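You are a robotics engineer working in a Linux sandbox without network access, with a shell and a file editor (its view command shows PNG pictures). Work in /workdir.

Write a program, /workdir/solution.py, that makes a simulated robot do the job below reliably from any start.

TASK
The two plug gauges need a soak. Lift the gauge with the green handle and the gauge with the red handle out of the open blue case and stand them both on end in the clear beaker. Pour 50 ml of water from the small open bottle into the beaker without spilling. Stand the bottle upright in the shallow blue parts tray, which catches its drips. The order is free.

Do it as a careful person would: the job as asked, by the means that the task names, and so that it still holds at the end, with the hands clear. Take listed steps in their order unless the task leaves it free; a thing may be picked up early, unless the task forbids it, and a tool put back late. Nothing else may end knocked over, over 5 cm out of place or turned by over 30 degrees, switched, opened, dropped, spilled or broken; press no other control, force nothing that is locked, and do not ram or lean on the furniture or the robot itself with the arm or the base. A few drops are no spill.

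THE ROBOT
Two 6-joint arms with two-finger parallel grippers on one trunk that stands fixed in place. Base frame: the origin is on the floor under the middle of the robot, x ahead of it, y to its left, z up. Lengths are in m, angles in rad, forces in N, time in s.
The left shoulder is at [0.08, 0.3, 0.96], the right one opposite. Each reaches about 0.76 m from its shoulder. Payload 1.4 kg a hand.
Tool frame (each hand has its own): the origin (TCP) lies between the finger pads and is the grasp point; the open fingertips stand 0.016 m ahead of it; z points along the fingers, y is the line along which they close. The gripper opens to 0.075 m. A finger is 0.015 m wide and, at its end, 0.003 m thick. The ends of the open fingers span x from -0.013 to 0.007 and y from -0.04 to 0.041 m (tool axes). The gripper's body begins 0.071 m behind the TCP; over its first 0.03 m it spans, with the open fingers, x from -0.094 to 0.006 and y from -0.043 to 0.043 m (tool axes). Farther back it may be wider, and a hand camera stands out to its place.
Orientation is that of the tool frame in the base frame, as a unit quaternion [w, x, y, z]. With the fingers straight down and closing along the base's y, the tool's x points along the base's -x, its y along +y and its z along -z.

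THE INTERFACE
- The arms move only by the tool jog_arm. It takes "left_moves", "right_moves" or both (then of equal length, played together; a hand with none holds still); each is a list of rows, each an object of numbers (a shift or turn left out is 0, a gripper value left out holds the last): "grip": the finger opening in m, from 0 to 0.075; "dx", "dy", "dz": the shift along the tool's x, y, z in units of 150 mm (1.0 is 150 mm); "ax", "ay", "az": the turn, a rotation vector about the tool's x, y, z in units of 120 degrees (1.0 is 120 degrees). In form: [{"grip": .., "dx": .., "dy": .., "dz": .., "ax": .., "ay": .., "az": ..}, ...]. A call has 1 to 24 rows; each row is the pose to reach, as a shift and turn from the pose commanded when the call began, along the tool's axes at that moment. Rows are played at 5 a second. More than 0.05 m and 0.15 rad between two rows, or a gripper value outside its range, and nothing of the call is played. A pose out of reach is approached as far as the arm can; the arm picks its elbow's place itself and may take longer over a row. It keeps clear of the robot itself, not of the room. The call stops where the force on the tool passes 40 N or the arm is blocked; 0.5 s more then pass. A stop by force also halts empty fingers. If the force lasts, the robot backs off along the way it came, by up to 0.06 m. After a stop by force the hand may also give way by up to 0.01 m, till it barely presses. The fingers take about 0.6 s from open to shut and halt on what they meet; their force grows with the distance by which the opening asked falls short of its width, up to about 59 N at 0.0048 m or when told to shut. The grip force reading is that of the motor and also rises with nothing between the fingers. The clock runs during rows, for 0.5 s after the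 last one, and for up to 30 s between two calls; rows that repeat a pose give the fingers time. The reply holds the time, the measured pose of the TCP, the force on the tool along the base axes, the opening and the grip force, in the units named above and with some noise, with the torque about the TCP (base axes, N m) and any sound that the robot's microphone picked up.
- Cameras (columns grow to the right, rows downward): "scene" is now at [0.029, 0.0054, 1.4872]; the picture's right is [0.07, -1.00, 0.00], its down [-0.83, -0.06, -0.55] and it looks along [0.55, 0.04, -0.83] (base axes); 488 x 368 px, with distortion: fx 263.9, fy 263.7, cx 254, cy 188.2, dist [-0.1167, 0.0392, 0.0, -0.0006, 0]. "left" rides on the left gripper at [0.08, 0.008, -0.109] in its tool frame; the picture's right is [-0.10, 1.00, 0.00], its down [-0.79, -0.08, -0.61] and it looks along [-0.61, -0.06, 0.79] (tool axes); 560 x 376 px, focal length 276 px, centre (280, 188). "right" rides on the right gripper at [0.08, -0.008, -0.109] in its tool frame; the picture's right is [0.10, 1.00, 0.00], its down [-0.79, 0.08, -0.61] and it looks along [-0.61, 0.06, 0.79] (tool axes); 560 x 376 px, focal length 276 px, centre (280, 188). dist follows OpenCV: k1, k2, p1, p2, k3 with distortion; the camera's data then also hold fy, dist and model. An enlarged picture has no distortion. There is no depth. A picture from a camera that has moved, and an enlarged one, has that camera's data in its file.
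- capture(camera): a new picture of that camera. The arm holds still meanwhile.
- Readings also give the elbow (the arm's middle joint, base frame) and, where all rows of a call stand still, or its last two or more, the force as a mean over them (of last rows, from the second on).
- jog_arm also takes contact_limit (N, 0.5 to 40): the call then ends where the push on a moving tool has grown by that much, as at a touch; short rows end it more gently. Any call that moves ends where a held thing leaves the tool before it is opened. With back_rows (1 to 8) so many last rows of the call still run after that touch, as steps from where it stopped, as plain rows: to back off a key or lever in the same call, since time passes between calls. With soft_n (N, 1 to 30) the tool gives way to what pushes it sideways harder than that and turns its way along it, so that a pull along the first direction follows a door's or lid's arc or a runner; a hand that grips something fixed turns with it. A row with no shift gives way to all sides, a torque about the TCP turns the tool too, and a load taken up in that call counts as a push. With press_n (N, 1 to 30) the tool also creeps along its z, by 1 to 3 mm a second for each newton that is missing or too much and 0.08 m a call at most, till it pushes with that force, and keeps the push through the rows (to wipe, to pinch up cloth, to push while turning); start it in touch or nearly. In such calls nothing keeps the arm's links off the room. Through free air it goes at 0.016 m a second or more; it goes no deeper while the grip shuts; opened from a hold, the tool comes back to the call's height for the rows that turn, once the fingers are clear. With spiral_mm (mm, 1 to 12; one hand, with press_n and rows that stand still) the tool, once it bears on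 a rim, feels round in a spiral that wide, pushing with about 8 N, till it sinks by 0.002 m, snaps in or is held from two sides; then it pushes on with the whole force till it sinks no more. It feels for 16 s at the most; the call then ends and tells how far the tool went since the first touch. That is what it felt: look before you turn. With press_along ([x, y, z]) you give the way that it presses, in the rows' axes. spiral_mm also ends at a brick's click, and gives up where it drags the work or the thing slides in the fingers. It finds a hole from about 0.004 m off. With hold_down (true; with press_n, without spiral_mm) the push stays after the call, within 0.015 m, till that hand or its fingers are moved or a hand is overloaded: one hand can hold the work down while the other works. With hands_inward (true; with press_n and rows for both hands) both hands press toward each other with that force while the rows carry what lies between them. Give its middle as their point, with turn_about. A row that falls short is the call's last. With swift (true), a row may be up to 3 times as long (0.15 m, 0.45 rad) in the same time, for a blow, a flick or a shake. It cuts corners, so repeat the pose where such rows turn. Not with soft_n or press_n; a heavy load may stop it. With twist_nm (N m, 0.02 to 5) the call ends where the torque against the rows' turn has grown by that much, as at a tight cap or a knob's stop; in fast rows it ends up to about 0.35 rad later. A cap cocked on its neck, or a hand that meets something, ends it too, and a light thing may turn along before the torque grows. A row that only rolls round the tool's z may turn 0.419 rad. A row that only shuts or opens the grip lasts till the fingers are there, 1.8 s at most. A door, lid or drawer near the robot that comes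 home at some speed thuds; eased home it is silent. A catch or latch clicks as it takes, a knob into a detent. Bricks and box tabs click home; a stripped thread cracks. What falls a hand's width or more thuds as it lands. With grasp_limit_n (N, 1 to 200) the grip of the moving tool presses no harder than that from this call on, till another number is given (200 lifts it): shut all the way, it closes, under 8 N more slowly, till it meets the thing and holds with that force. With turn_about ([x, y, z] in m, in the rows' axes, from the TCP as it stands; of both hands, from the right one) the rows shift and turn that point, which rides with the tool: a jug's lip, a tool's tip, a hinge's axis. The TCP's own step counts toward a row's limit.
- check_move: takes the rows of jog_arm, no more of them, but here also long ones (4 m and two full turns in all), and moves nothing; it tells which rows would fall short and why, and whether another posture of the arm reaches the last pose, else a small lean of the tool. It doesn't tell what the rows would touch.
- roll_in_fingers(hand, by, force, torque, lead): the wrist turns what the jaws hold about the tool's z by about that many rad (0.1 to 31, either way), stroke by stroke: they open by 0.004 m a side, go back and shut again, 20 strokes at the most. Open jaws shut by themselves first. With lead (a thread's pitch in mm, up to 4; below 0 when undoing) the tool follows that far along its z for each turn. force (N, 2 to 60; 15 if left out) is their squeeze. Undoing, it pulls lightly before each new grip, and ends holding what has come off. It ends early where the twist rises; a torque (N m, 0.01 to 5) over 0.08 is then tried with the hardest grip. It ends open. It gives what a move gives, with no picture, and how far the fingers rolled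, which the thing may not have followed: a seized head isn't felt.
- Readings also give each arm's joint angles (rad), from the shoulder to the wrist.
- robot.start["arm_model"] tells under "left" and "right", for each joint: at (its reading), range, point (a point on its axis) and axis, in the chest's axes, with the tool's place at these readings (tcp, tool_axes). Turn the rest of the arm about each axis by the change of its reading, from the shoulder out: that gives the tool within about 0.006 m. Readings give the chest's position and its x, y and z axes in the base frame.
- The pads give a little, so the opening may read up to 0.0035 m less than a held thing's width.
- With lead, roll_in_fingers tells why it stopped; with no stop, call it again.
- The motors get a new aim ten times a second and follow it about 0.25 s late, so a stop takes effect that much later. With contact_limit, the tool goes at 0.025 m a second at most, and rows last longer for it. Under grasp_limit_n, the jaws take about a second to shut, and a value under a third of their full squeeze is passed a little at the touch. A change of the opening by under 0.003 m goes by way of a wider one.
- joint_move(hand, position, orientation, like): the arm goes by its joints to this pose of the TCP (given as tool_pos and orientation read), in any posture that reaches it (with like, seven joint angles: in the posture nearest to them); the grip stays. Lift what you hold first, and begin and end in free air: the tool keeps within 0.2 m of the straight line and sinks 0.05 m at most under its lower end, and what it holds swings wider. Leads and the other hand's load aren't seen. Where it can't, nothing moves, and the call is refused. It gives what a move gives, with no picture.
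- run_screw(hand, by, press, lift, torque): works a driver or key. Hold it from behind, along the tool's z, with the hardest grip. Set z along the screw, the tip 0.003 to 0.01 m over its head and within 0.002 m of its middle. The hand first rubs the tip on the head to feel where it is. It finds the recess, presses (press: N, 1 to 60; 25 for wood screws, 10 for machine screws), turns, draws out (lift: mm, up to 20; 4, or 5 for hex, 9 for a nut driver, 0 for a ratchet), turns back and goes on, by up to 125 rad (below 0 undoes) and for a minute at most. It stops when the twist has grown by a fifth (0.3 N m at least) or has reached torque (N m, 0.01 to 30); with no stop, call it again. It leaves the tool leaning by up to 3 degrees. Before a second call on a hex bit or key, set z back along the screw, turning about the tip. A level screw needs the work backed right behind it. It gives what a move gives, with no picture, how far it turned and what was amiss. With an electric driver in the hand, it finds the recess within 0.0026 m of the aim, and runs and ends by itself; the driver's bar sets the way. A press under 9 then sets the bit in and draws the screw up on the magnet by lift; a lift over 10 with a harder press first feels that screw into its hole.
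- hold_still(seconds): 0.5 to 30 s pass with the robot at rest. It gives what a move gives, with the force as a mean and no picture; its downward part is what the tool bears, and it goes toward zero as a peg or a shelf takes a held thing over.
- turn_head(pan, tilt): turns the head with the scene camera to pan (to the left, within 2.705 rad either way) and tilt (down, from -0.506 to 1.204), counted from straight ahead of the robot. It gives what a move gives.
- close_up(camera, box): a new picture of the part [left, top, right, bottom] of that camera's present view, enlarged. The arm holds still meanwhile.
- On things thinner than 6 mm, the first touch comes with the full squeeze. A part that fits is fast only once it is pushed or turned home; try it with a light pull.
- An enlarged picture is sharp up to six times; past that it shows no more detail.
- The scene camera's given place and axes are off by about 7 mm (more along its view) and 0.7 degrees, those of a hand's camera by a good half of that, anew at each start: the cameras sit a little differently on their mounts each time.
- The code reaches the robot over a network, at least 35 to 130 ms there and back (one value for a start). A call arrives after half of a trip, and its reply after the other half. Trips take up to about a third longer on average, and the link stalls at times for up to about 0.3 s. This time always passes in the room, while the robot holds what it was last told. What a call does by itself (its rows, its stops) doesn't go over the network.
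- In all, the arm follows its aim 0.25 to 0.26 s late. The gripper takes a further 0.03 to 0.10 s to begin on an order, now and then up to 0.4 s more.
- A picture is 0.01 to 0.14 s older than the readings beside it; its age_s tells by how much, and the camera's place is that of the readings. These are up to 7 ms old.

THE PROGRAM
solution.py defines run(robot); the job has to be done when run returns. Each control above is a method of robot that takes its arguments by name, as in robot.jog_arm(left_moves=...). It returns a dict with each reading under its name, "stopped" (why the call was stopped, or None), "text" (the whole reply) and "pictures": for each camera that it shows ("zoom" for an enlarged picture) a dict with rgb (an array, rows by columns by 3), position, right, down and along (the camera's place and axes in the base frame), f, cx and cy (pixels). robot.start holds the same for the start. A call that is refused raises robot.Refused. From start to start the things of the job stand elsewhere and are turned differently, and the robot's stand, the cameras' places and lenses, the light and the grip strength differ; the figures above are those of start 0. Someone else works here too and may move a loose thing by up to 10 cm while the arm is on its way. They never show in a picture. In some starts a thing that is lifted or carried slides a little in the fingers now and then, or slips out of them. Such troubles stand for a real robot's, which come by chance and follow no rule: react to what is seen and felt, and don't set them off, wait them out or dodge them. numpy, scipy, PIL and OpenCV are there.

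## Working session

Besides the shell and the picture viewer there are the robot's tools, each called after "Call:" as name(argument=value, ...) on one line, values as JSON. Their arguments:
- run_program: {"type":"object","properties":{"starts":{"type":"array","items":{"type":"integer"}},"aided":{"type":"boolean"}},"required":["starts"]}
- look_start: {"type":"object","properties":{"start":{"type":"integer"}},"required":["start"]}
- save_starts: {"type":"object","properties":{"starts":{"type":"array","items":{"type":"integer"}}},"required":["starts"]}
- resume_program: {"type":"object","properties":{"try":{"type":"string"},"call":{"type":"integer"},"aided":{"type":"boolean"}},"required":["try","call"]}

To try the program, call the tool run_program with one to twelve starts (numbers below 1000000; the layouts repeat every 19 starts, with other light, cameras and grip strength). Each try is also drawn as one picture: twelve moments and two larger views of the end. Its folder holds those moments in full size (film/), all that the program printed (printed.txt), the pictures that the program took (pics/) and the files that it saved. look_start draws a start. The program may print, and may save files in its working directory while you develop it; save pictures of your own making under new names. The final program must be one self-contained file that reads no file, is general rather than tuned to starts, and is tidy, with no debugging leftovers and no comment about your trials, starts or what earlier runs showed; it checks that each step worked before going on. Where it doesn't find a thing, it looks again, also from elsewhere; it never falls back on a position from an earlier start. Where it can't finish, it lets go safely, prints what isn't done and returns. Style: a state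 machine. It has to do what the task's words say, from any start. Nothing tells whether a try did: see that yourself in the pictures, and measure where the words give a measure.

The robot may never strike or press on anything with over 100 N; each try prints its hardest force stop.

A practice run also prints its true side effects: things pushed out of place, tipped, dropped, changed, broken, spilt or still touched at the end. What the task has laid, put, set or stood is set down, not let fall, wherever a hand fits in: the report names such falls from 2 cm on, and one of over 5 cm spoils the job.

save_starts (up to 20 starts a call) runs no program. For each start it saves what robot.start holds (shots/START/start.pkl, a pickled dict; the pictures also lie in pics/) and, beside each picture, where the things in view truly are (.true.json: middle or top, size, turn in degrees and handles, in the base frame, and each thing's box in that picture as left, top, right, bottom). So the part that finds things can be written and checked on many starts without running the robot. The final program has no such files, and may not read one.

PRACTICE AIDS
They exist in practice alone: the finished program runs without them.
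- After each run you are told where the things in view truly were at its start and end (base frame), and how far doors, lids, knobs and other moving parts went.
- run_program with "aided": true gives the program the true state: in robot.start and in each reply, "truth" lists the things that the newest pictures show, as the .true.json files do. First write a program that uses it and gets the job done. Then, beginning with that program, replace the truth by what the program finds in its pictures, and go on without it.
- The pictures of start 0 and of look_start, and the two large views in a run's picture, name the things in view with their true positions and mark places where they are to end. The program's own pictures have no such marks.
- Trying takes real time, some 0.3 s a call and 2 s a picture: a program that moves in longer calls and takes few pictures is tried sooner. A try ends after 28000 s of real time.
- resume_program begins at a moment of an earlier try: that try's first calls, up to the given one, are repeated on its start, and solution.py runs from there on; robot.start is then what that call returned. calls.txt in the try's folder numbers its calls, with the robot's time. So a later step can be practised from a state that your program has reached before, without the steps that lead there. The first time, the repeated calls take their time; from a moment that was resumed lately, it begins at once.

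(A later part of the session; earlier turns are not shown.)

View /workdir/view/a.png

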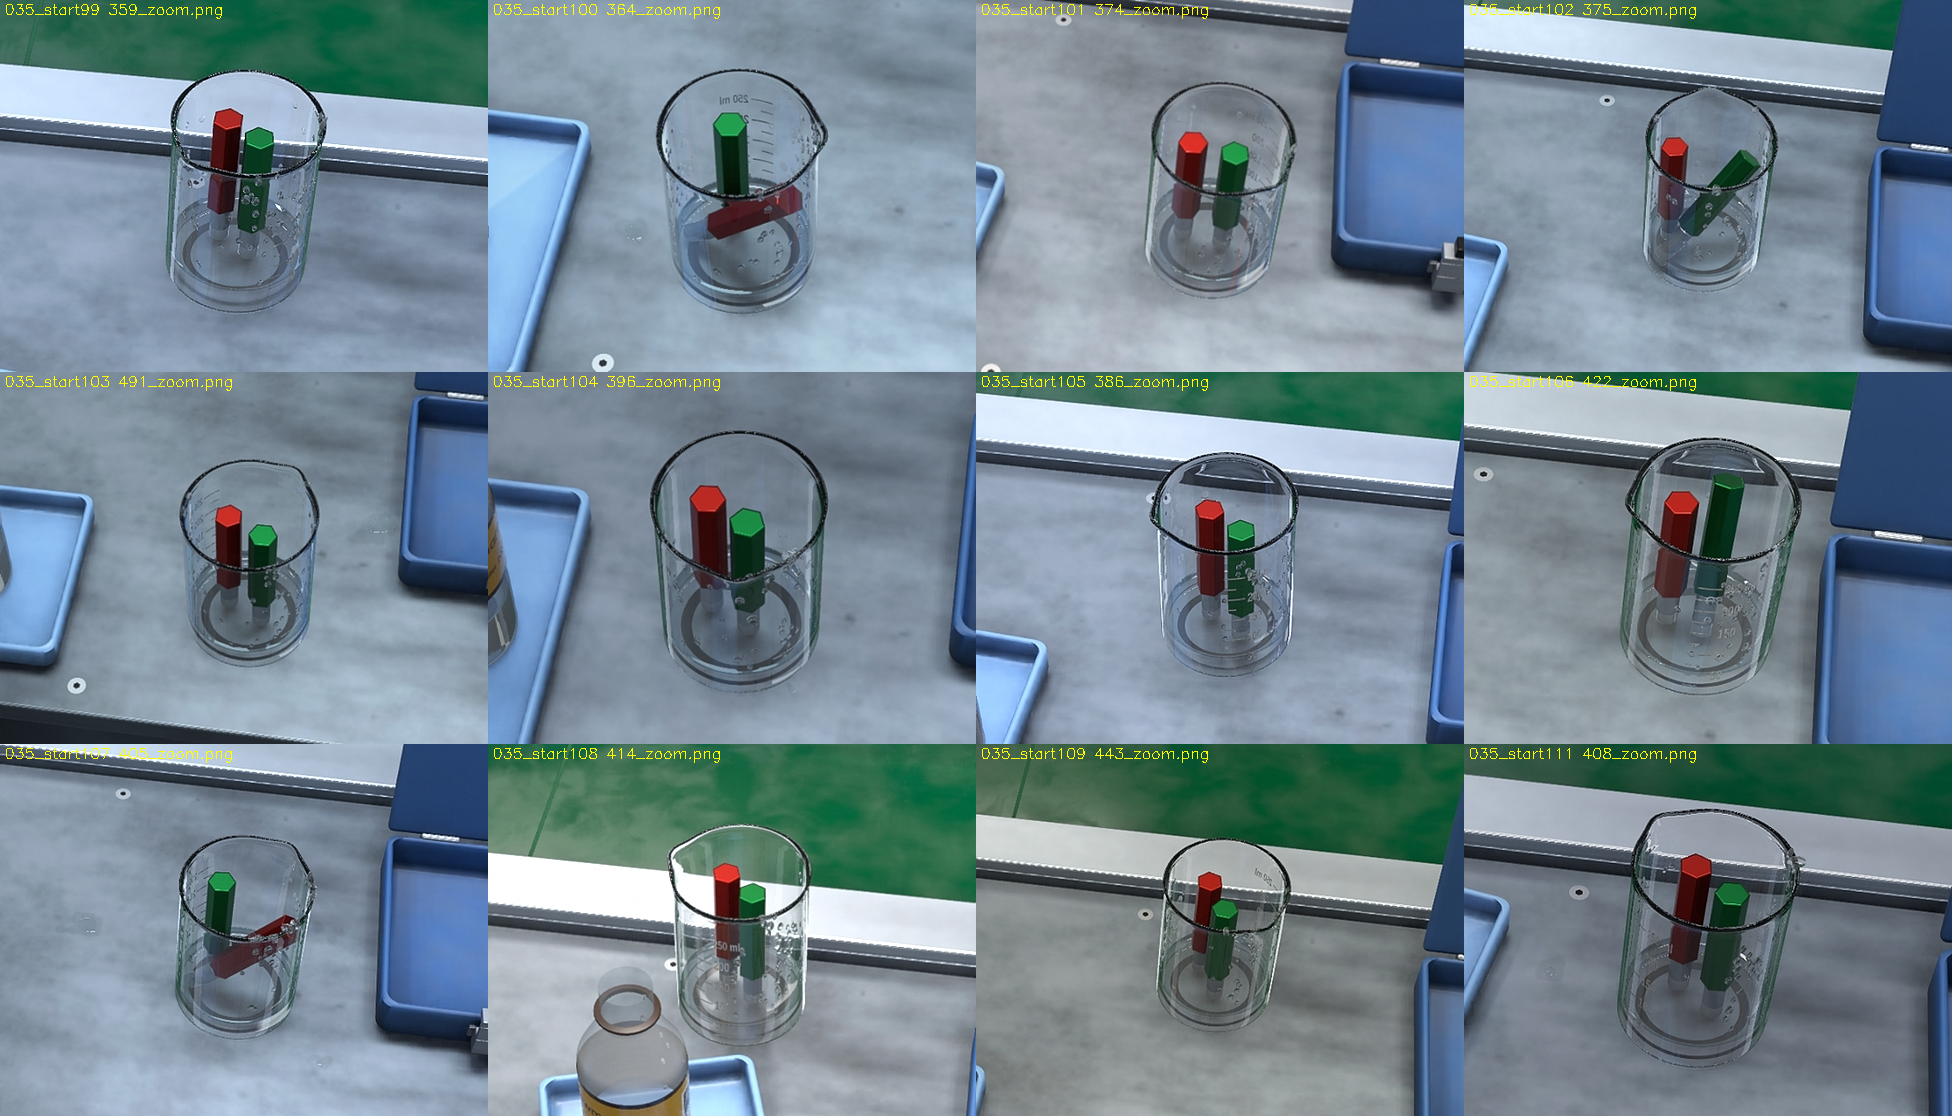

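```bash
cd /workdir; wc -l src/*.py; cat src/p5_job.py | sed -n 1,330p
```

```text
   165 src/base0.py
   100 src/dev.py
   449 src/p1_core.py
   197 src/p2_view.py
   409 src/p3_find.py
   377 src/p4_plan.py
   613 src/p5_job.py
    12 src/x_aim.py
    36 src/x_drop.py
    27 src/x_fric.py
     2 src/x_gauges.py
    11 src/x_rim.py
    15 src/x_side.py
    26 src/x_stream.py
    12 src/x_survey.py
    15 src/x_watch.py
  2466 total


# ----------------------------------------------------------------------------------------------------------- the job

WANTED_ML, ML_TOLERANCE, ML_PER_DEGREE = 50, 4, 7
AIM_ML = WANTED_ML - 1  # a little water runs after the last reading
GAUGE_COLOURS = ("red", "green")
HEAD_POSES = [(0.15, 0.9), (-0.2, 0.8), (0.45, 1.0)]
BEAKER_HULL = np.r_[circle(0.05, -0.015), circle(0.05, 0.11)]
BOTTLE_HULL = corners((0.11, 0.11, 0.14)) + 0.07 * UP
OVER_BEAKER = np.r_[circle(0.04, 0.07), circle(0.04, 0.19)]
ROUND_MOUTH = np.r_[circle(0.06, 0.05), circle(0.06, 0.14)]
GAUGE_HULL = corners((0.16, 0.12, 0.02))
BENCH_PARTS = [corners((0.36, 0.4, 0.1), standing((0.5, y))) for y in (0.3, 0.0, -0.28)]
MOST_SETBACKS = 12

# A first look at the beaker in one place, against which later water levels are read.
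Reference = namedtuple("Reference", "rim ring ml")


class Job:
    """The state machine. Each state is a method that returns the next state; a Setback leads to `recover`."""

    def __init__(self, robot):
        self.link = Link(robot)
        self.left, self.right = Arm(self.link, "left"), Arm(self.link, "right")
        self.head, self.head_pose = Camera(self.link, "scene"), None
        self.layout, self.bare_view, self.bench_view, self.alarms = Layout(), None, None, {}
        self.task, self.setbacks = "look round", Counter()
        self.ml, self.reference, self.dry_tilt, self.path = 0.0, None, 73, None
        self.held_bottle = self.bottle_home = None
        self.held_gauge = self.colour = self.gauge = self.neighbour = self.slant = None
        self.missed_poses, self.missed_styles = [], []
        self.standing, self.feet, self.bare_close_ups = {}, {}, []
        self.error_at_beaker, self.stand, self.way_out, self.watch_places = NO_ERROR, None, [], []

    @property
    def eye(self):
        return self.head.wide.pose.p

    def run(self):
        state = self.get_ready
        while state is not None:
            try:
                state = state()
            except MISHAPS as setback:
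                print(f"Setback in '{self.task}': {setback}")
                self.setbacks[self.task] += 1
                state = self.recover if self.setbacks["look round"] < MOST_SETBACKS else self.finish

    # States that look round and choose.

    def get_ready(self):
        """Lift the hands, and learn from the fingertips how each hand's camera sits."""
        for arm, y in ((self.left, 0.3), (self.right, -0.3)):
            way = [Pose(np.array([x, y, z]), pointing(0, 75)) for x, z in ((0.27, 1.0), (0.33, 1.06))]
            arm.move(*way[int(arm.pose.p[2] > 1):], grip=0.06)
            for _ in range(2):
                gaps, views = [], []
                for gap in (0.06, 0.02):
                    arm.set_gap(gap)
                    gaps.append(arm.gap)
                    views.append(arm.camera.look())
                seen = fit_fingertips(views, gaps, arm.pose)
                if seen is not None and np.linalg.norm(seen.p - arm.pose.p) < 0.015:
                    arm.camera.misfit -= relative(seen.p, arm.pose)
                    break
                arm.move(shifted(arm.goal, [0.04, -0.2 * y, 0.01]))
        return self.survey

    def survey(self):
        """With the hands out of the way, find the things and look into the beaker."""
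        self.task, found = "look round", Layout()
        self.park(self.left, self.right)
        for camera, view in self.views():
            lacking = self.find_things(camera, view, found)
            if not lacking:
                break
        if lacking:
            raise Setback("not found: " + ", ".join(lacking))
        self.layout = found
        self.park(self.left, self.right)
        self.inspect_beaker()
        self.setbacks["look round"] = 0
        return self.choose

    def choose(self):
        """Take up the first part of the job that is still to do."""
        todo = [task for task in self.unfinished() if self.setbacks[task] < MOST_SETBACKS]
        if not todo:
            return self.finish
        self.task = todo[0]
        if "gauge" not in self.task:
            if self.held_bottle is None:
                return self.grip_bottle
            return self.tip_bottle if self.task == "pour" else self.stand_bottle
        if self.held_bottle is not None:
            return self.put_bottle_back
        if self.held_gauge is not None:
            by_end = abs(placed([-HANDLE_LENGTH / 2, 0, 0], self.held_gauge)[0]) < 0.014
            return self.post_watch if by_end and self.colour in self.task else self.lay_gauge
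        self.colour = next(colour for colour in GAUGE_COLOURS if colour in self.task)
        return self.seek_gauge

    def recover(self):
        """After a setback, stop any pouring, see what the hands still hold and look round afresh."""
        self.task = "look round"
        if self.path is not None:
            self.right_bottle()
        self.leave_beaker()
        self.link.wait(0.5)
        if self.left.gap < LEAST_GAP:
            self.held_bottle = None
        if self.right.gap < LEAST_GAP:
            self.held_gauge = None
        if self.held_bottle is not None and self.left.gap < LEAST_BOTTLE_GAP:
            return self.put_bottle_back
        return self.survey

    def finish(self):
        """Set down what is still held, clear the hands and tell how things stand."""
        self.task = "let go"
        steps = [(self.held_bottle is not None, self.put_bottle_back), (self.held_gauge is not None, self.lay_gauge),
                 (True, lambda: self.let_go(self.left)), (True, lambda: self.let_go(self.right))]
        for needed, step in steps:
            try:
                if needed:
                    step()
            except MISHAPS as setback:
                print(f"Setback in '{self.task}': {setback}")
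        undone = self.unfinished()
        print(f"{self.ml:.0f} ml are in the beaker.", f"Not done: {', '.join(undone)}." if undone else "The job is done.")

    # States of the bottle.

    def grip_bottle(self):
        arm = self.left
        arm.error = NO_ERROR
        plan = plan_bottle_grip(arm, self.layout)
        if plan is None:
            raise Setback("no way to the bottle is clear")
        high, near, grip = plan
        arm.travel(high, self.layout.obstacles(), grip=WIDE_OPEN)
        self.glance()
        if fit_near_bottle(arm.camera.look(), self.layout.bottle, 0.05) is None:
            raise Setback("the bottle is not where it was")
        bottle, way = self.layout.bottle, np.zeros(3)
        for _ in range(3):
            arm.move(shifted(near, way))
            arm.settle()
            bottle = fit_near_bottle(arm.camera.look(), bottle, 0.04)
            if bottle is None:
                raise Setback("the bottle is not where it was")
            last, way = way, placed(GRIP_HEIGHT * UP, bottle) - placed(GRIP_HEIGHT * UP, self.layout.bottle)
            if np.linalg.norm(way - last) < 0.008:
                break
        arm.move(shifted(grip, way), step=0.012)
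        arm.squeeze(35)
        if not LEAST_BOTTLE_GAP < arm.gap < 0.052:
            arm.set_gap(WIDE_OPEN)
            raise Setback("the fingers missed the bottle")
        self.held_bottle, self.bottle_home = seen_from(grip, self.layout.bottle), standing(self.layout.bottle.p + way).p
        self.layout.bottle = None
        arm.move(shifted(arm.goal, 0.04 * UP), step=0.012)
        self.check_bottle()
        self.lift_bottle()
        return self.choose

    def tip_bottle(self):
        """Bring the bottle's lip over the beaker, tipped nearly as far as where water comes."""
        arm = self.left
        path = plan_pour(arm, self.layout, self.held_bottle, self.eye)
        if path is None:
            raise Setback("no way to pour is clear")
        arm.move(path.at(0))
        self.glance()
        self.check_bottle()
        self.path = path.holding(self.held_bottle)
        arm.move(*self.path.between(0, 55), swing=0.07)
        arm.settle()
        if self.ml < 5:
            guess = spot_near_beaker(arm.camera.look(), self.layout.beaker, FOOT_RING, 0.008, 11)
            fit = fit_near_foot(arm.camera.close_up(placed(circle(0.045), guess)), guess)
            self.correct_left(fit)
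        self.check_bottle()
        self.path = path.holding(self.held_bottle)
        arm.move(*self.path.between(55, self.dry_tilt), swing=0.04)
        arm.settle()
        self.glance()
        return self.pour

    def pour(self):
        """Tip the bottle farther little by little, and read the level each time the water has come to rest."""
        hull, tilt = placed(BEAKER_HULL, self.layout.beaker), self.dry_tilt
        start_ml, start_ring = self.ml, self.ring_place(self.head.close_up(hull))
        while self.ml < AIM_ML - 1.5:
            if tilt > 103:
                raise Setback("no more water comes")
            if self.check_bottle():
                self.path = self.path.holding(self.held_bottle)
            tilt += float(np.clip(0.65 * (AIM_ML - self.ml) / ML_PER_DEGREE, 0.3, 2))
            self.dry_tilt = max(tilt - 6, self.dry_tilt)
            self.left.move(self.path.at(tilt))
            readings = []
            for pause in (2.5, 1.5, 0.5, 0.5, 0.5, 0.5):
                self.link.wait(pause)
                view = self.head.close_up(hull)
                readings.append(start_ml + self.ml_between(view, start_ring, self.ring_place(view)))
                self.ml = float(np.median(readings[-4:]))
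                if self.ml < 2 or len(readings) > 2 and (max(readings) < 28 or min(readings) > WANTED_ML):
                    break
        return self.right_bottle

    def right_bottle(self):
        """Tip the bottle back the way it came."""
        path, self.path = self.path, None
        tilt = angle_between(self.left.goal.R @ path.held.R[:, 2], UP)
        self.left.move(*path.between(tilt, 0), swing=0.07)
        return self.survey

    def stand_bottle(self):
        self.carry_bottle(self.layout.tray.p + TRAY_FLOOR * UP)
        self.release_bottle(0.05)
        return self.survey

    def put_bottle_back(self):
        """Set the bottle down where it was taken from, for instance because it has slid to its neck."""
        arm = self.left
        self.sight_bottle(np.arange(0, 0.061, 0.012))
        if flat_distance(composed(arm.pose, self.held_bottle).p, self.bottle_home) > 0.02:
            self.carry_bottle(self.bottle_home)
        self.release_bottle(CARRY_Z - BENCH_Z + 0.04)
        return self.survey

    # States of the gauges.

    def seek_gauge(self):
        for camera, view in self.views(placed(corners(CASE_SIZE, CASE_BOX), self.layout.case)):
            self.gauge = self.find_lying_gauge(camera, view, self.colour)
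            if self.gauge is not None:
                others = [colour for colour in GAUGE_COLOURS if colour != self.colour and colour not in self.standing]
                self.neighbour = self.find_lying_gauge(camera, view, others[0]) if others else None
                self.slant = plan_slant(self.right, self.layout, self.standing.values(), self.eye)
                return self.grip_gauge
        raise Setback(f"the {self.colour} gauge is not to be seen")

    def grip_gauge(self):
        """Grip the lying gauge by the end of its handle, or else by its middle to lay it down where that can be done."""
        arm, layout = self.right, self.layout
        arm.error = NO_ERROR
        lies_flat = abs(pitch_of(self.gauge)) < 5
        at_end = lies_flat and plan_pick(arm, layout, self.gauge, end_styles(self.slant), self.neighbour)
        pick = at_end or plan_pick(arm, layout, self.gauge, MIDDLE_STYLES, self.neighbour, -0.005, self.missed_styles)
        self.missed_poses.append(self.gauge)  # it counts as missed till it is in the fingers
        if pick is None:
            raise Setback("no way to the gauge is clear")
        self.missed_styles.append(pick.style)
        gauge = self.hover_over_gauge(pick)
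        grip, hover = gauge_grip(gauge, pick.style), arm.goal
        arm.set_gap(pick.gap)
        arm.move(shifted(grip, 0.012 * UP), step=0.012)
        if not arm.lower_till_touch(0.045):
            raise Setback("the fingertips met nothing")
        arm.squeeze(45)
        if not 0.0105 < arm.gap < 0.0165:
            if arm.gap > 0.002:
                arm.set_gap(pick.gap)
            raise Setback("the fingers missed the gauge's handle")
        if not lies_flat:
            grip = shifted(grip, min(arm.pose.p[2] + TIP_ROUNDING - grip.p[2], 0) * UP)
        self.held_gauge = seen_from(grip, Pose(gauge.p, gauge.R @ turn_about([1, 0, 0], 90 + pick.style.lean)))
        self.held_gauge.p[1] = 0
        self.feet[self.colour], self.missed_poses, self.missed_styles = np.zeros(3), [], []
        arm.move(hover, step=0.012)
        self.check_gauge()
        return self.post_watch if at_end else self.lay_gauge

    def lay_gauge(self):
        """Lay the held gauge on free bench, turned so that the end of its handle can be gripped."""
        arm = self.right
        arm.error = NO_ERROR
        down = plan_gauge_lay(arm, self.layout, self.bench_view, self.held_gauge, self.slant)
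        if down is None:
            raise Setback("no free place to lay the gauge down")
        self.take_gauge_to(Pose(standing(down.p, z=GAUGE_CARRY_Z).p, down.R))
        self.check_gauge()
        self.glance()
        arm.move(shifted(down, 0.015 * UP))
        if not arm.lower_till_touch(0.04):
            raise Setback("the gauge met nothing")
        arm.move(shifted(arm.goal, 0.003 * UP))
        lying = composed(arm.pose, self.held_gauge)
        arm.set_gap(PICK_GAP)
        self.held_gauge, self.gauge = None, standing(lying.p, heading_of(lying.R[:, 0]), LYING_Z)
        arm.move(shifted(down, HOVER * UP), step=0.012)
        return self.grip_gauge if self.colour in self.task and not self.setbacks[self.task] else self.survey

    def post_watch(self):
        """Set the left hand's camera to watch the beaker's mouth: with the head, it will see the gauge in depth."""
        arm, beaker = self.left, self.layout.beaker
        arm.error = NO_ERROR
        pose = plan_watch(arm, self.layout, self.eye, self.watch_places)
        if pose is None:
            raise Setback("no place to watch the beaker from")
        self.watch_places.append(pose.p)
        arm.travel(pose, self.layout.obstacles(), grip=WIDE_OPEN)
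        arm.settle(0.005)
        self.glance()
        arm.camera.look()
        guess = spot_near_beaker(arm.camera.close_up(placed(ROUND_MOUTH, beaker)), beaker, RIM, 0.001, 8)
        self.correct_left(fit_near_rim(arm.camera.close_up(placed(circle(0.05, RIM[2]), guess)), guess))
        arm.camera.look()
        self.bare_close_ups = self.views_over_beaker()
        return self.carry_gauge

    def carry_gauge(self):
        arm = self.right
        arm.error = self.error_at_beaker
        plan = self.plan_stand(0.004)
        if plan is None:
            return self.grip_anew
        self.take_gauge_to(plan.high, turn_first=True)
        return self.aim_gauge

    def aim_gauge(self):
        """Bring the gauge exactly over its spot in the beaker."""
        arm = self.right
        for attempt in range(5):
            self.check_gauge()
            self.sight_gauge(0.015 if attempt else 0.04)
```

```bash
cd /workdir; sed -n 330,613p src/p5_job.py
```

```text
            self.sight_gauge(0.015 if attempt else 0.04)
            self.stand = self.plan_stand(0.002)
            if self.stand is None:
                return self.grip_anew
            high, pose = self.stand.high, arm.pose
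            if flat_distance(high.p, pose.p) < 0.005 and angle_between(high.R[:, 2], pose.R[:, 2]) < 4:
                self.error_at_beaker = arm.error
                return self.stand_gauge
            arm.creep(shifted(high, 0.005 * UP), high)
        raise Setback("the gauge does not come to rest over its spot")

    def stand_gauge(self):
        """Lower the gauge to the beaker's floor, with another look on the way, and let it go."""
        arm, (_, high, middle, (*above, down)) = self.right, self.stand
        self.way_out = [above[0], middle, high]
        arm.creep(Pose((high.p + middle.p) / 2, middle.R), middle)
        if self.sight_gauge(0.012) > 0.007:
            raise Setback("the gauge is not where it should be")
        arm.creep(*above, down)
        self.feel_gauge()
        if arm.pose.p[2] - down.p[2] > 0.007:
            raise Setback("the gauge did not go down into the beaker")
        self.feet[self.colour] = placed(GAUGE_FOOT, composed(arm.pose, self.held_gauge)) - self.layout.beaker.p
        arm.set_gap(RELEASE_GAP)
        self.held_gauge, self.watch_places = None, []
        self.link.wait(0.5)
        self.leave_beaker()
        return self.survey

    def grip_anew(self):
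        print("The gauge sits badly in the fingers; it is laid down to be gripped anew.")
        self.setbacks[self.task] += 1
        return self.lay_gauge if self.setbacks[self.task] < MOST_SETBACKS else self.survey

    def plan_stand(self, reserve):
        return plan_gauge_stand(self.right, self.layout, self.held_gauge, self.standing.values(), self.eye, reserve)

    # Looking.

    def unfinished(self):
        tasks = ["pour"] if self.ml < WANTED_ML - ML_TOLERANCE else []
        if not self.layout.bottle_in_tray():
            tasks.append("stand the bottle")
        return tasks + [f"stand the {colour} gauge" for colour in GAUGE_COLOURS if colour not in self.standing]

    def views(self, *parts):
        """Ever more pictures of the bench: from the head, its parts enlarged, with the head turned, from free hands."""
        for pan, tilt in HEAD_POSES:
            if self.head_pose != (pan, tilt):
                self.link.call("turn_head", pan=pan, tilt=tilt)
                self.head_pose, self.reference = (pan, tilt), None
            self.bare_view = self.head.look()
            if self.held_gauge is None:  # a hand that holds a gauge waits over the bench and hides it
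                self.bench_view = self.bare_view
            yield self.head, self.head.wide
            for points in (*parts, *BENCH_PARTS) if (pan, tilt) == HEAD_POSES[0] else ():
                yield self.head, self.head.close_up(points)
        for arm, held, y in ((self.left, self.held_bottle, 0.2), (self.right, self.held_gauge, -0.2)):
            if held is None:
                place = np.array([0.28, y, 1.03])
                arm.travel(Pose(place, pointing(arm.bearing(place), 85)), self.layout.obstacles())
                yield arm.camera, arm.camera.look()
                self.park(arm)

    def find_things(self, camera, view, found):
        """Add what a view shows to a layout. Returns the names of the things that it still lacks."""
        def closer(guesses, hull, fit, least):
            fits = []
            for guess in guesses[:4]:
                fits.append(fit(camera.close_up(placed(hull, guess)), guess))
                if fits[-1].share > least + 0.2:
                    break
            return best_of(fits, least)

        found.case = found.case or find_case(view)
        found.tray = found.tray or found.case and find_tray(view, found.case)
        found.beaker = found.beaker or closer(spot_beakers(view), BEAKER_HULL, fit_rim, 0.48)
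        if self.held_bottle is None:
            found.bottle = found.bottle or closer(spot_bottles(view), BOTTLE_HULL, fit_standing_bottle, 0.33)
        return [name for name, pose in vars(found).items() if pose is None and not (name == "bottle" and self.held_bottle)]

    def find_lying_gauge(self, camera, view, colour):
        guesses = [guess for guess in spot_gauges(view, colour) if flat_distance(guess.p, self.layout.beaker.p) > BEAKER_RADIUS]
        finds = (find_resting_gauge(camera.close_up(placed(GAUGE_HULL, guess)), colour, self.layout, self.missed_poses)
                 for guess in guesses)
        return next((gauge for gauge in finds if gauge is not None), None)

    def glance(self):
        """Make sure that none of the things in sight has been moved. An alarm that proved false is not raised again."""
        view, bodies = self.head.look(), []
        for arm in (self.left, self.right):
            bodies += [*arm.limbs(arm.q), placed(gripper_points(arm.gap), arm.pose)]
        if self.held_bottle is not None:
            bodies.append(placed(BOTTLE, composed(self.left.pose, self.held_bottle)))
        if self.held_gauge is not None:
            bodies.append(placed(GAUGE, composed(self.right.pose, self.held_gauge)))
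        hidden = ndimage.binary_dilation(view.mask(*bodies), iterations=4)
        for name, (points, play) in self.layout.marks().items():
            place = points.mean(axis=0)
            false_before = flat_distance(self.alarms.get((self.task, name), UP), place) < 0.003
            if not false_before and likeness(self.bare_view, view, view.mask(points), hidden, play) < 0.55:
                self.alarms[self.task, name] = place
                raise Setback(f"the {name} has been moved")

    def inspect_beaker(self):
        """See which gauges stand in the beaker, and read the water level as long as the pouring is not over."""
        beaker = self.layout.beaker
        view = self.head.close_up(placed(BEAKER_HULL, beaker))
        # A gauge that already stood there may now be mostly hidden by the other.
        poses = {colour: find_standing_gauge(view, colour, beaker, foot, 0.1 if colour in self.standing else 0.45)
                 for colour, foot in self.feet.items()}
        self.standing = {colour: pose for colour, pose in poses.items() if pose is not None}
        if self.standing or self.held_bottle is None and "pour" not in self.unfinished():
            return
        if self.reference is None or flat_distance(self.reference.rim.p, beaker.p) > 0.004:
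            rim = refit_rim(view, beaker).pose
            self.reference = Reference(rim, self.ring_place(view) - rim.p, self.ml)
        else:
            ring = self.ring_place(view) - refit_rim(view, self.reference.rim).pose.p
            ml = self.reference.ml + self.ml_between(view, self.reference.ring, ring)
            ml = (ml + self.ml) / 2 if abs(ml - self.ml) < ML_TOLERANCE else ml
            self.ml = ml if ml > ML_TOLERANCE else 0.0

    def ring_place(self, view):
        """Where the beaker's foot ring seems to lie; water shifts it."""
        beaker = self.layout.beaker
        fit = fit_foot_ring(view, shifted(beaker, self.ml * refraction(view, beaker)))
        if fit.share < 0.2 or flat_distance(fit.pose.p, beaker.p) > 0.01:
            raise Setback("the beaker's foot does not show where it was")
        return fit.pose.p

    def ml_between(self, view, ring_before, ring):
        step = refraction(view, self.layout.beaker)
        return float((ring - ring_before) @ step / (step @ step))

    def correct_left(self, fit):
        """Correct the left arm's readings by where its camera sees the beaker."""
        arm, before = self.left, self.left.error
        arm.learn_error(fit.pose.p, fit.pose.R[:, 2], self.layout.beaker.p, UP)
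        if fit.share < 0.35 or np.linalg.norm(arm.error.p - before.p) > 0.045:
            arm.error = before
            raise Setback("the hand's camera does not see the beaker where it was")

    def views_over_beaker(self):
        return [camera.close_up(placed(OVER_BEAKER, self.layout.beaker)) for camera in (self.head, self.left.camera)]

    def sight_gauge(self, within):
        """Correct the right arm's readings by where the head and the left hand see its gauge. Returns by how far."""
        self.glance()
        views, gauge = self.views_over_beaker(), composed(self.right.pose, self.held_gauge)
        fits = [spot_held_gauge(bare, view, self.colour, gauge, within) for bare, view in zip(self.bare_close_ups, views)]
        joint, way, discord = cross_sights(views, [fit.pose for fit in fits])
        if min(fit.share for fit in fits) < 0.3 or discord > 0.006 or angle_between(way, gauge.R[:, 0]) > 12:
            raise Setback("the cameras do not both see the gauge over the beaker")
        self.right.learn_error(placed(GAUGE_JOINT, gauge), gauge.R[:, 0], joint, way)
        return np.linalg.norm(joint - placed(GAUGE_JOINT, gauge))

    def sight_bottle(self, slides=(0, 0.012)):
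        """See how the bottle sits in the fingers, given how far down it may have slid. Returns whether it has slid."""
        arm, before = self.left, self.held_bottle
        fit = fit_held_bottle(arm.camera.look(), composed(arm.pose, before), slides)
        seen = seen_from(arm.pose, fit.pose)
        if fit.share < 0.35 or np.linalg.norm(seen.p - before.p) < 0.0035:
            return False
        self.held_bottle = seen
        return True

    def check_bottle(self):
        """Make sure that the fingers still hold the bottle's body. Returns whether it has slid."""
        if self.left.gap < LEAST_BOTTLE_GAP:
            raise Setback("the bottle slipped in the fingers")
        return self.sight_bottle()

    def feel_gauge(self):
        if self.right.gap < LEAST_GAP:
            raise Setback("the gauge slipped out of the fingers")

    def check_gauge(self):
        """Make sure that the gauge is still held, and see how it sits in the fingers."""
        arm = self.right
        self.feel_gauge()
        fit = fit_held_gauge(arm.camera.look(), self.colour, composed(arm.pose, self.held_gauge))
        if fit.share > 0.35:
            self.held_gauge = seen_from(arm.pose, fit.pose)

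    # Moves that several states share.

    def park(self, *arms):
        """Take hands out of the head camera's way, with what they hold."""
        for arm in arms:
            side = 1 if arm is self.left else -1
            goal = Pose(np.array([0.2, 0.48 * side, 1.03]), pointing(52 * side, 65))
            if arm is self.left and self.held_bottle is not None:
                self.lift_bottle()
                arm.move(bottle_at(self.held_bottle, np.array([0.44, 0.36, CARRY_Z]), 0))
            elif arm is self.right and self.held_gauge is not None:
                if arm.goal.p[1] > -0.37:
                    arm.error = NO_ERROR
                    self.take_gauge_to(Pose(np.array([0.5, -0.4, 1.0]), pointing(-12, 50)))
            elif np.linalg.norm(arm.goal.p - goal.p) > 0.03:
                arm.rise(BENCH_Z + (0.18 if arm is self.left else 0.13))
                arm.error = NO_ERROR
                arm.travel(goal, self.layout.obstacles())

    def hover_over_gauge(self, pick):
        """Bring the right hand over the lying gauge, guided by its own camera. Returns the gauge as that sees it."""
        arm, gauge = self.right, self.gauge
        hover = shifted(gauge_grip(gauge, pick.style), pick.first * UP)
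        if flat_distance(arm.pose.p, hover.p) > 0.1:
            arm.travel(plan_above(arm, self.layout, hover), self.layout.obstacles(), grip=SEARCH_GAP)
            self.glance()
            arm.move(hover)
        else:
            arm.travel(hover, self.layout.obstacles(), grip=SEARCH_GAP)
        for _ in range(4):
            arm.settle()
            seen = fit_near_gauge(arm.camera.look(), self.colour, gauge, 0.065)
            if seen is None or angle_between(seen.R[:, 0], self.gauge.R[:, 0]) > 25:
                raise Setback("the gauge is not where it was")
            gauge = Pose(np.r_[seen.p[:2], gauge.p[2]], pitched(heading_of(seen.R[:, 0]), pitch_of(gauge)))
            before, hover = hover, shifted(gauge_grip(gauge, pick.style), pick.last * UP)
            arm.move(shifted(hover, (before.p[2] - hover.p[2]) * UP), hover)
            if np.linalg.norm(hover.p - before.p) < 0.007:
                break
        return gauge

    def take_gauge_to(self, pose, turn_first=False):
        """Carry the held gauge low over the middle of the bench, where it stays within reach if it slips."""
        self.right.rise(GAUGE_CARRY_Z)
        self.right.travel(pose, self.layout.obstacles(), placed(GAUGE, self.held_gauge), turn_first=turn_first)

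    def leave_beaker(self):
        """Take the right hand up out of the beaker, if it is in there."""
        way, self.way_out = [pose for pose in self.way_out if pose.p[2] > self.right.goal.p[2] + 0.004], []
        self.right.move(*way, step=0.008)

    def lift_bottle(self):
        """Bring the held bottle upright and up to where it clears everything."""
        arm = self.left
        bottle = composed(arm.goal, self.held_bottle)
        if bottle.p[2] < CARRY_Z - 0.01 or angle_between(bottle.R[:, 2], UP) > 5:
            arm.move(bottle_at(self.held_bottle, standing(bottle.p, z=CARRY_Z).p, heading_of(arm.goal.R[:, 2])))
            arm.settle(0.005)

    def carry_bottle(self, place):
        """Bring the held bottle to just over a place."""
        arm = self.left
        heading = plan_bottle_stand(arm, self.layout, self.held_bottle, place, self.eye)
        if heading is None:
            raise Setback("no way to set the bottle down is clear")
        self.lift_bottle()
        for height in (CARRY_Z - place[2], 0.035):
            arm.move(bottle_at(self.held_bottle, place + height * UP, heading), step=0.02)
            arm.settle(0.004)
            self.sight_bottle(np.arange(0, 0.061, 0.012))
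            self.glance()
        arm.move(bottle_at(self.held_bottle, place + 0.012 * UP, heading), step=0.01)

    def release_bottle(self, depth):
        """Feel down till the bottle stands, let it go and draw the hand back."""
        arm = self.left
        if not arm.lower_till_touch(depth):
            raise Setback("the bottle met nothing")
        self.glance()
        arm.set_gap(WIDE_OPEN)
        self.held_bottle, self.layout.bottle = None, standing(composed(arm.pose, self.held_bottle).p)
        arm.move(shifted(arm.goal, 0.02 * UP - 0.055 * level(heading_of(arm.goal.R[:, 2]))), step=0.012)

    def let_go(self, arm):
        """Park a hand; a thing that it still holds is first lowered onto whatever is below."""
        if arm is self.left and self.held_bottle is not None or arm is self.right and self.held_gauge is not None:
            self.park(arm)
            arm.lower_till_touch(0.25, step=0.005)
            arm.set_gap(WIDE_OPEN)
            if arm is self.left:
                self.held_bottle = None
            else:
                self.held_gauge = None
            arm.move(shifted(arm.goal, 0.03 * UP - 0.06 * arm.goal.R[:, 2]), step=0.012)
        self.park(arm)


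def run(robot):
    Job(robot).run()
```

```bash
cd /workdir; sed -n 175,377p src/p4_plan.py
```

```text
# How a lying gauge is gripped: where along it, with which arguments of `over_gauge`, and how far beside its middle.
Style = namedtuple("Style", "place slant lean side offset", defaults=[0])
# The way in: the heights from which the hand has its first and its last look, and the gap with which it then goes down.
Pick = namedtuple("Pick", "style first last gap")


def over_gauge(heading, slant, lean, side):
    """Tool axes for a lying gauge: the fingers slant toward its steel end, and side 1 has the camera at that end."""
    along = level(heading)
    R = pointing(heading, 90 - slant) @ turn_about(UP, 180 * (side > 0))
    return turn_about(along, lean) @ R


def gauge_grip(gauge, style):
    """The pose in which the fingertips stand beside a lying gauge, level with the underside of its handle."""
    place, slant, lean, side, offset = style
    R = over_gauge(heading_of(gauge.R[:, 0]), slant, lean, side)
    return Pose(placed([place, offset, 0], gauge) - HANDLE_FLATS / 2 * UP - R @ FINGERTIP, R)


def end_styles(slant):
    return [Style(0.0025 - HANDLE_LENGTH / 2, slant, lean, 1) for lean in (0, -8, 8, -15, 15)]


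MIDDLE_STYLES = [Style(*style) for style in
                 itertools.product((0.005, 0.02, -0.012), (0, -12, 12, -26, 26), (0, -9, 9, -18, 18), (1, -1))]
# Gaps and offsets, the roomiest first. With the largest offsets a finger lands on the gauge and rakes it from a wall.
STRADDLES = [(PICK_GAP, 0), (0.023, 0), (PICK_GAP, 0.004), (PICK_GAP, -0.004), (0.019, 0)]
RAKES = [(PICK_GAP, side * offset) for offset in (0.007, 0.01, 0.013) for side in (1, -1)]


def blurred_gripper(gap):
    """The gripper's points, drawn out along the gauge: in that direction the hand's camera is least sure."""
    points = gripper_points(gap, 9)
    return points + np.outer(np.interp(points[:, 0], (-0.003, FINGER_BACK), (-0.004, 0.004)), [1, 0, 0])


def plan_pick(arm, layout, gauge, styles, neighbour=None, least=0.004, missed=()):
    """The way to a lying gauge that is likeliest to work, of those that leave the fingers `least` room from other things.

    Each style that has missed the gauge makes the plan warier, and less ready to grip in the same place again.
    """
    obstacles, options, wariness = layout.obstacles("bench"), [], 0.0007 * min(len(missed), 4)
    if neighbour is not None:
        obstacles.add_box(Pose(placed(GAUGE.mean(axis=0), neighbour), neighbour.R), np.ptp(GAUGE, axis=0))
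    bodies, tips = {gap: blurred_gripper(gap) for gap, _ in STRADDLES}, blurred_gripper(SEARCH_GAP)
    tips = tips[tips[:, 2] > -0.01]
    for style in styles:
        ways, repeats = [], sum((style.place, style.side) == (other.place, other.side) for other in missed)
        cost = 1.5e-4 * abs(style.lean) + 7e-5 * abs(style.slant) - 0.1 * min(style.place, 0) + 0.002 * repeats
        for gap, offset in STRADDLES + RAKES * (least < 0):
            grip, play = gauge_grip(gauge, style._replace(offset=offset)), gap / 2 - HANDLE_RADIUS - abs(offset)
            low_room = least_room(obstacles, tips, shifted(grip, HOVER * UP))
            first, last = (HOVER if low_room > needed else HIGH_HOVER for needed in (0.025, 0.006))
            room = min(least_room(obstacles, tips, shifted(grip, last * UP)),
                       least_room(obstacles, bodies[gap], shifted(grip, 2 * max(-play, 0) * UP)))
            odds = ndtr((room - wariness) / 0.002) * (0.4 + 0.6 * ndtr(play / 0.002))
            score = 0.02 * odds + 0.3 * min(room, 0.012) + 0.3 * min(room, play) - 0.1 * last - cost
            if room > least:
                ways.append((score, (shifted(grip, first * UP), grip), Pick(style._replace(offset=offset), first, last, gap)))
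            if room > 0.008:
                break
        options += sorted(ways, key=lambda way: way[0])[-1:]
    return best_reachable(arm, options)


def plan_turning_places(arm, layout, view, slant):
    """Poses on plain, free bench in which a gauge can be gripped by the end of its handle.

    The best come first: midway between the bench's edges, and far enough from the lid for the hand to turn.
    """
    shade = view.shade(1.0)
    rough = np.hypot(*np.gradient(shade))
    light = np.median(view.sample(shade, circle(0.06) + layout.beaker.p))
    obstacles, spots, places = layout.obstacles("bench"), [], []
    for x, y in itertools.product(np.arange(0.36, 0.65, 0.02), np.arange(-0.48, 0.0, 0.02)):
        patch = np.concatenate([circle(radius, BENCH_Z, 24) for radius in (0.01, 0.025, 0.04, 0.055)]) + [x, y, 0]
        plain = np.sort(view.sample(rough, patch))[-4] < 0.07 and view.sample(shade, patch).min() > light - 0.7
        if plain and view.shows(patch).all() and obstacles.clearance(patch + 0.01 * UP) > 0.02:
            spots.append((x, y))
    for x, y in spots:
        cramped = max(0.15 - obstacles.clearance(np.array([[x, y, BENCH_Z + 0.14]])), 0)
        cost = abs(x - np.median(spots, axis=0)[0]) + 0.4 * abs(y + 0.28) + 3 * cramped
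        places += [(cost + 1e-3 * heading, standing((x, y), heading, LYING_Z)) for heading in (70, 85, 100)]
    places.sort(key=lambda place: place[0])
    for styles in (end_styles(slant)[:1], end_styles(slant)[1:]):
        yield from (gauge for _, gauge in places if plan_pick(arm, layout, gauge, styles))


def plan_gauge_lay(arm, layout, view, held, next_slant):
    """The tool pose that lays the held gauge on the best turning place within reach."""
    slant, side = np.clip(math.degrees(math.asin(held.R[2, 0])), -12, 34), held.R[0, 0]
    obstacles, body = layout.obstacles("bench"), gripper_points(PICK_GAP)
    for needed in (0.025, 0.012):
        for place in plan_turning_places(arm, layout, view, next_slant):
            options = []
            for lean in (0, -8, 8, -16):
                R = over_gauge(heading_of(place.R[:, 0]), slant, lean, side)
                down = Pose(place.p - R @ held.p, R)
                poses = Pose(standing(down.p, z=GAUGE_CARRY_Z).p, R), down
                if least_room(obstacles, body, *poses) > needed:
                    options.append((-5e-4 * abs(lean), poses, down))
            down = best_reachable(arm, options)
            if down is not None:
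                return down
    return None


def plan_above(arm, layout, pose):
    """A reachable pose higher up from which the arm can go straight to a pose."""
    obstacles, body, options = layout.obstacles(), gripper_points(SEARCH_GAP), []
    for lift, tip in itertools.product((0.1, 0.07, 0.04), (0, 10, 20, 30)):
        high = Pose(pose.p + lift * UP, turn_about(level(arm.bearing(pose.p) - 90), tip) @ pose.R)
        if least_room(obstacles, body, high) > 0.015:
            options.append((lift - 0.002 * tip, (high, pose), high))
    return best_reachable(arm, options) or pose


def room_in_beaker(points):
    """The least distance from the wall, for sets of points that are meant to be in or over the beaker."""
    inside = BEAKER_BORE - np.hypot(points[..., 0], points[..., 1])
    return np.maximum(inside, 0.8 * (points[..., 2] - BEAKER_HEIGHT)).min(axis=-1)


def room_from_gauge(gauge, points):
    x, y, z = np.moveaxis(relative(points, gauge), -1, 0)
    across = np.hypot(y, z) - np.where(x < HANDLE_LENGTH / 2, HANDLE_RADIUS, STEEL_RADIUS)
    return depth_out(np.stack([across, -HANDLE_LENGTH / 2 - x], axis=-1)).min(axis=-1)


def foot_at(held, place, R):
    """The tool pose that brings the held gauge's steel end to a place."""
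    return Pose(place - R @ placed(GAUGE_FOOT, held), R)


def plan_watch(arm, layout, eye, tried):
    """A pose, away from those tried, from which a free hand sees the beaker's mouth and does not hide it from the head."""
    mouth, obstacles, body, options = layout.beaker.p + BEAKER_HEIGHT * UP, layout.obstacles(), gripper_points(WIDE_OPEN), []
    for swing, pitch, steeper in itertools.product(range(40, 81, 8), (18, 24, 31), (16, 24, 32)):
        heading = heading_of(mouth - eye) - swing
        camera, R = mouth - 0.37 * pointing(heading, pitch)[:, 2], pointing(heading, pitch + steeper)
        pose = Pose(camera - R @ HAND_CAMERA, R)
        q = arm.kinematics.solve(pose)
        if q is not None and least_room(obstacles, body, pose) > 0.04:
            sights = [sight_room(eye, mouth + 0.04 * UP, part) for part in (*arm.limbs(q), placed(body, pose))]
            sights.append(0.03 + sight_room(camera, mouth, placed(BOTTLE, layout.bottle)))
            score = min(*sights, 0.055) + 1e-3 * min(swing, 66) + 5e-4 * pitch + 4e-4 * steeper
            options.append((score - 0.012 * sum(np.linalg.norm(pose.p - place) < 0.035 for place in tried), [pose], pose))
    return best_reachable(arm, options)


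# Tool poses with the gauge over the beaker, with its steel inside, and on the rest of its way down.
Stand = namedtuple("Stand", "score high middle way_down")


def plan_gauge_stand(arm, layout, held, standing_gauges, eye, reserve):
    """How to lower the held gauge upright into the beaker, in the head's sight and with reach in reserve.

    The first gauge goes to the far side, which leaves room for the second.
    """
    beaker, obstacles, body, options = layout.beaker.p, layout.obstacles("beaker"), gripper_points(RELEASE_GAP), []
    inner = np.r_[body[(body[:, 2] > -0.04) & (body[:, 0] > -0.012)], placed(GAUGE, held)] - placed(GAUGE_FOOT, held)
    spots = np.array(list(itertools.product(np.arange(-0.014, 0.021, 0.002), np.arange(-0.015, 0.016, 0.003), DROPS)))
    bearing, palm = arm.bearing(beaker), body[(body[:, 2] < -0.045) & (body[:, 0] < 0.01)]
    for swing, lean in itertools.product((0, 12, 25, 40), (0, 3, -3, -6, -10)):
        heading = max(bearing - 10, heading_of(beaker - eye) + 30) + swing
        R, flatter, half_flatter = (turn_about(level(heading + 90), lean - less) @ upright_axes(-held.R[:, 0], heading)
                                    for less in (0, 12, 5))
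        feet = spots @ turn_about(UP, heading).T + BEAKER_FLOOR * UP
        points = feet[:, None] + np.r_[inner @ R.T, circle(STEEL_RADIUS, -0.008, 6)]
        room = np.min([room_in_beaker(points), *(room_from_gauge(other, beaker + points) for other in standing_gauges)], axis=0)
        scores = np.interp(room, (-0.03, 0.004, 0.0075, 0.03), (-0.06, 0.008, 0.0115, 0.014))
        scores -= np.interp(spots[:, 2], DROPS, (0, 0.001, 0.003, 0.0065)) + np.interp(abs(lean), (0, 3, 10), (0, 0.0015, 0.009))
        scores -= 0 if standing_gauges else 0.5 * np.hypot(spots[:, 0] - 0.016, spots[:, 1])
        best = np.argmax(scores)
        spot = beaker + feet[best]
        down = foot_at(held, spot, R)
        around = least_room(obstacles, body, down)
        if room[best] < 0.001 or around < 0.004:
            continue
        way_down = [shifted(down, height * UP) for height in (0.024, 0.012, 0)]
        for cost, over, within in ((0, R, R), (0.0002, flatter, R), (0.0005, flatter, half_flatter)):
            high, middle = (foot_at(held, standing(spot, z=BENCH_Z + BEAKER_HEIGHT + height).p, axes)
                            for height, axes in ((0.028, over), (-0.022, within)))
            sight = sight_room(eye, placed(GAUGE_JOINT, composed(middle, held)), placed(palm, middle))
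            score = scores[best] + 0.4 * min(around, 0.016) - 2e-5 * abs(swing - 12) - cost
            score += np.interp(sight, (-0.01, 0, 0.006), (-0.012, -0.0015, 0))
            score += 0.0015 * (abs(heading - heading_of(arm.goal.R[:, 2])) < 5)
            reached = [shifted(pose, reserve * level(bearing)) for pose in (way_down[0], middle, high)]
            options.append((score, reached, Stand(score, high, middle, way_down)))
    return best_reachable(arm, options, 0.003)


def plan_slant(arm, layout, standing_gauges, eye):
    """The slant of the fingers to a gauge with which it is best stood in the beaker."""
    def score(slant):
        gauge = standing((0, 0), z=LYING_Z)
        held = seen_from(gauge_grip(gauge, end_styles(slant)[0]), gauge)
        plan = plan_gauge_stand(arm, layout, held, standing_gauges, eye, 0.012)
        return -1 if plan is None else plan.score
    return max((22, 26, 30, 34), key=score)
```

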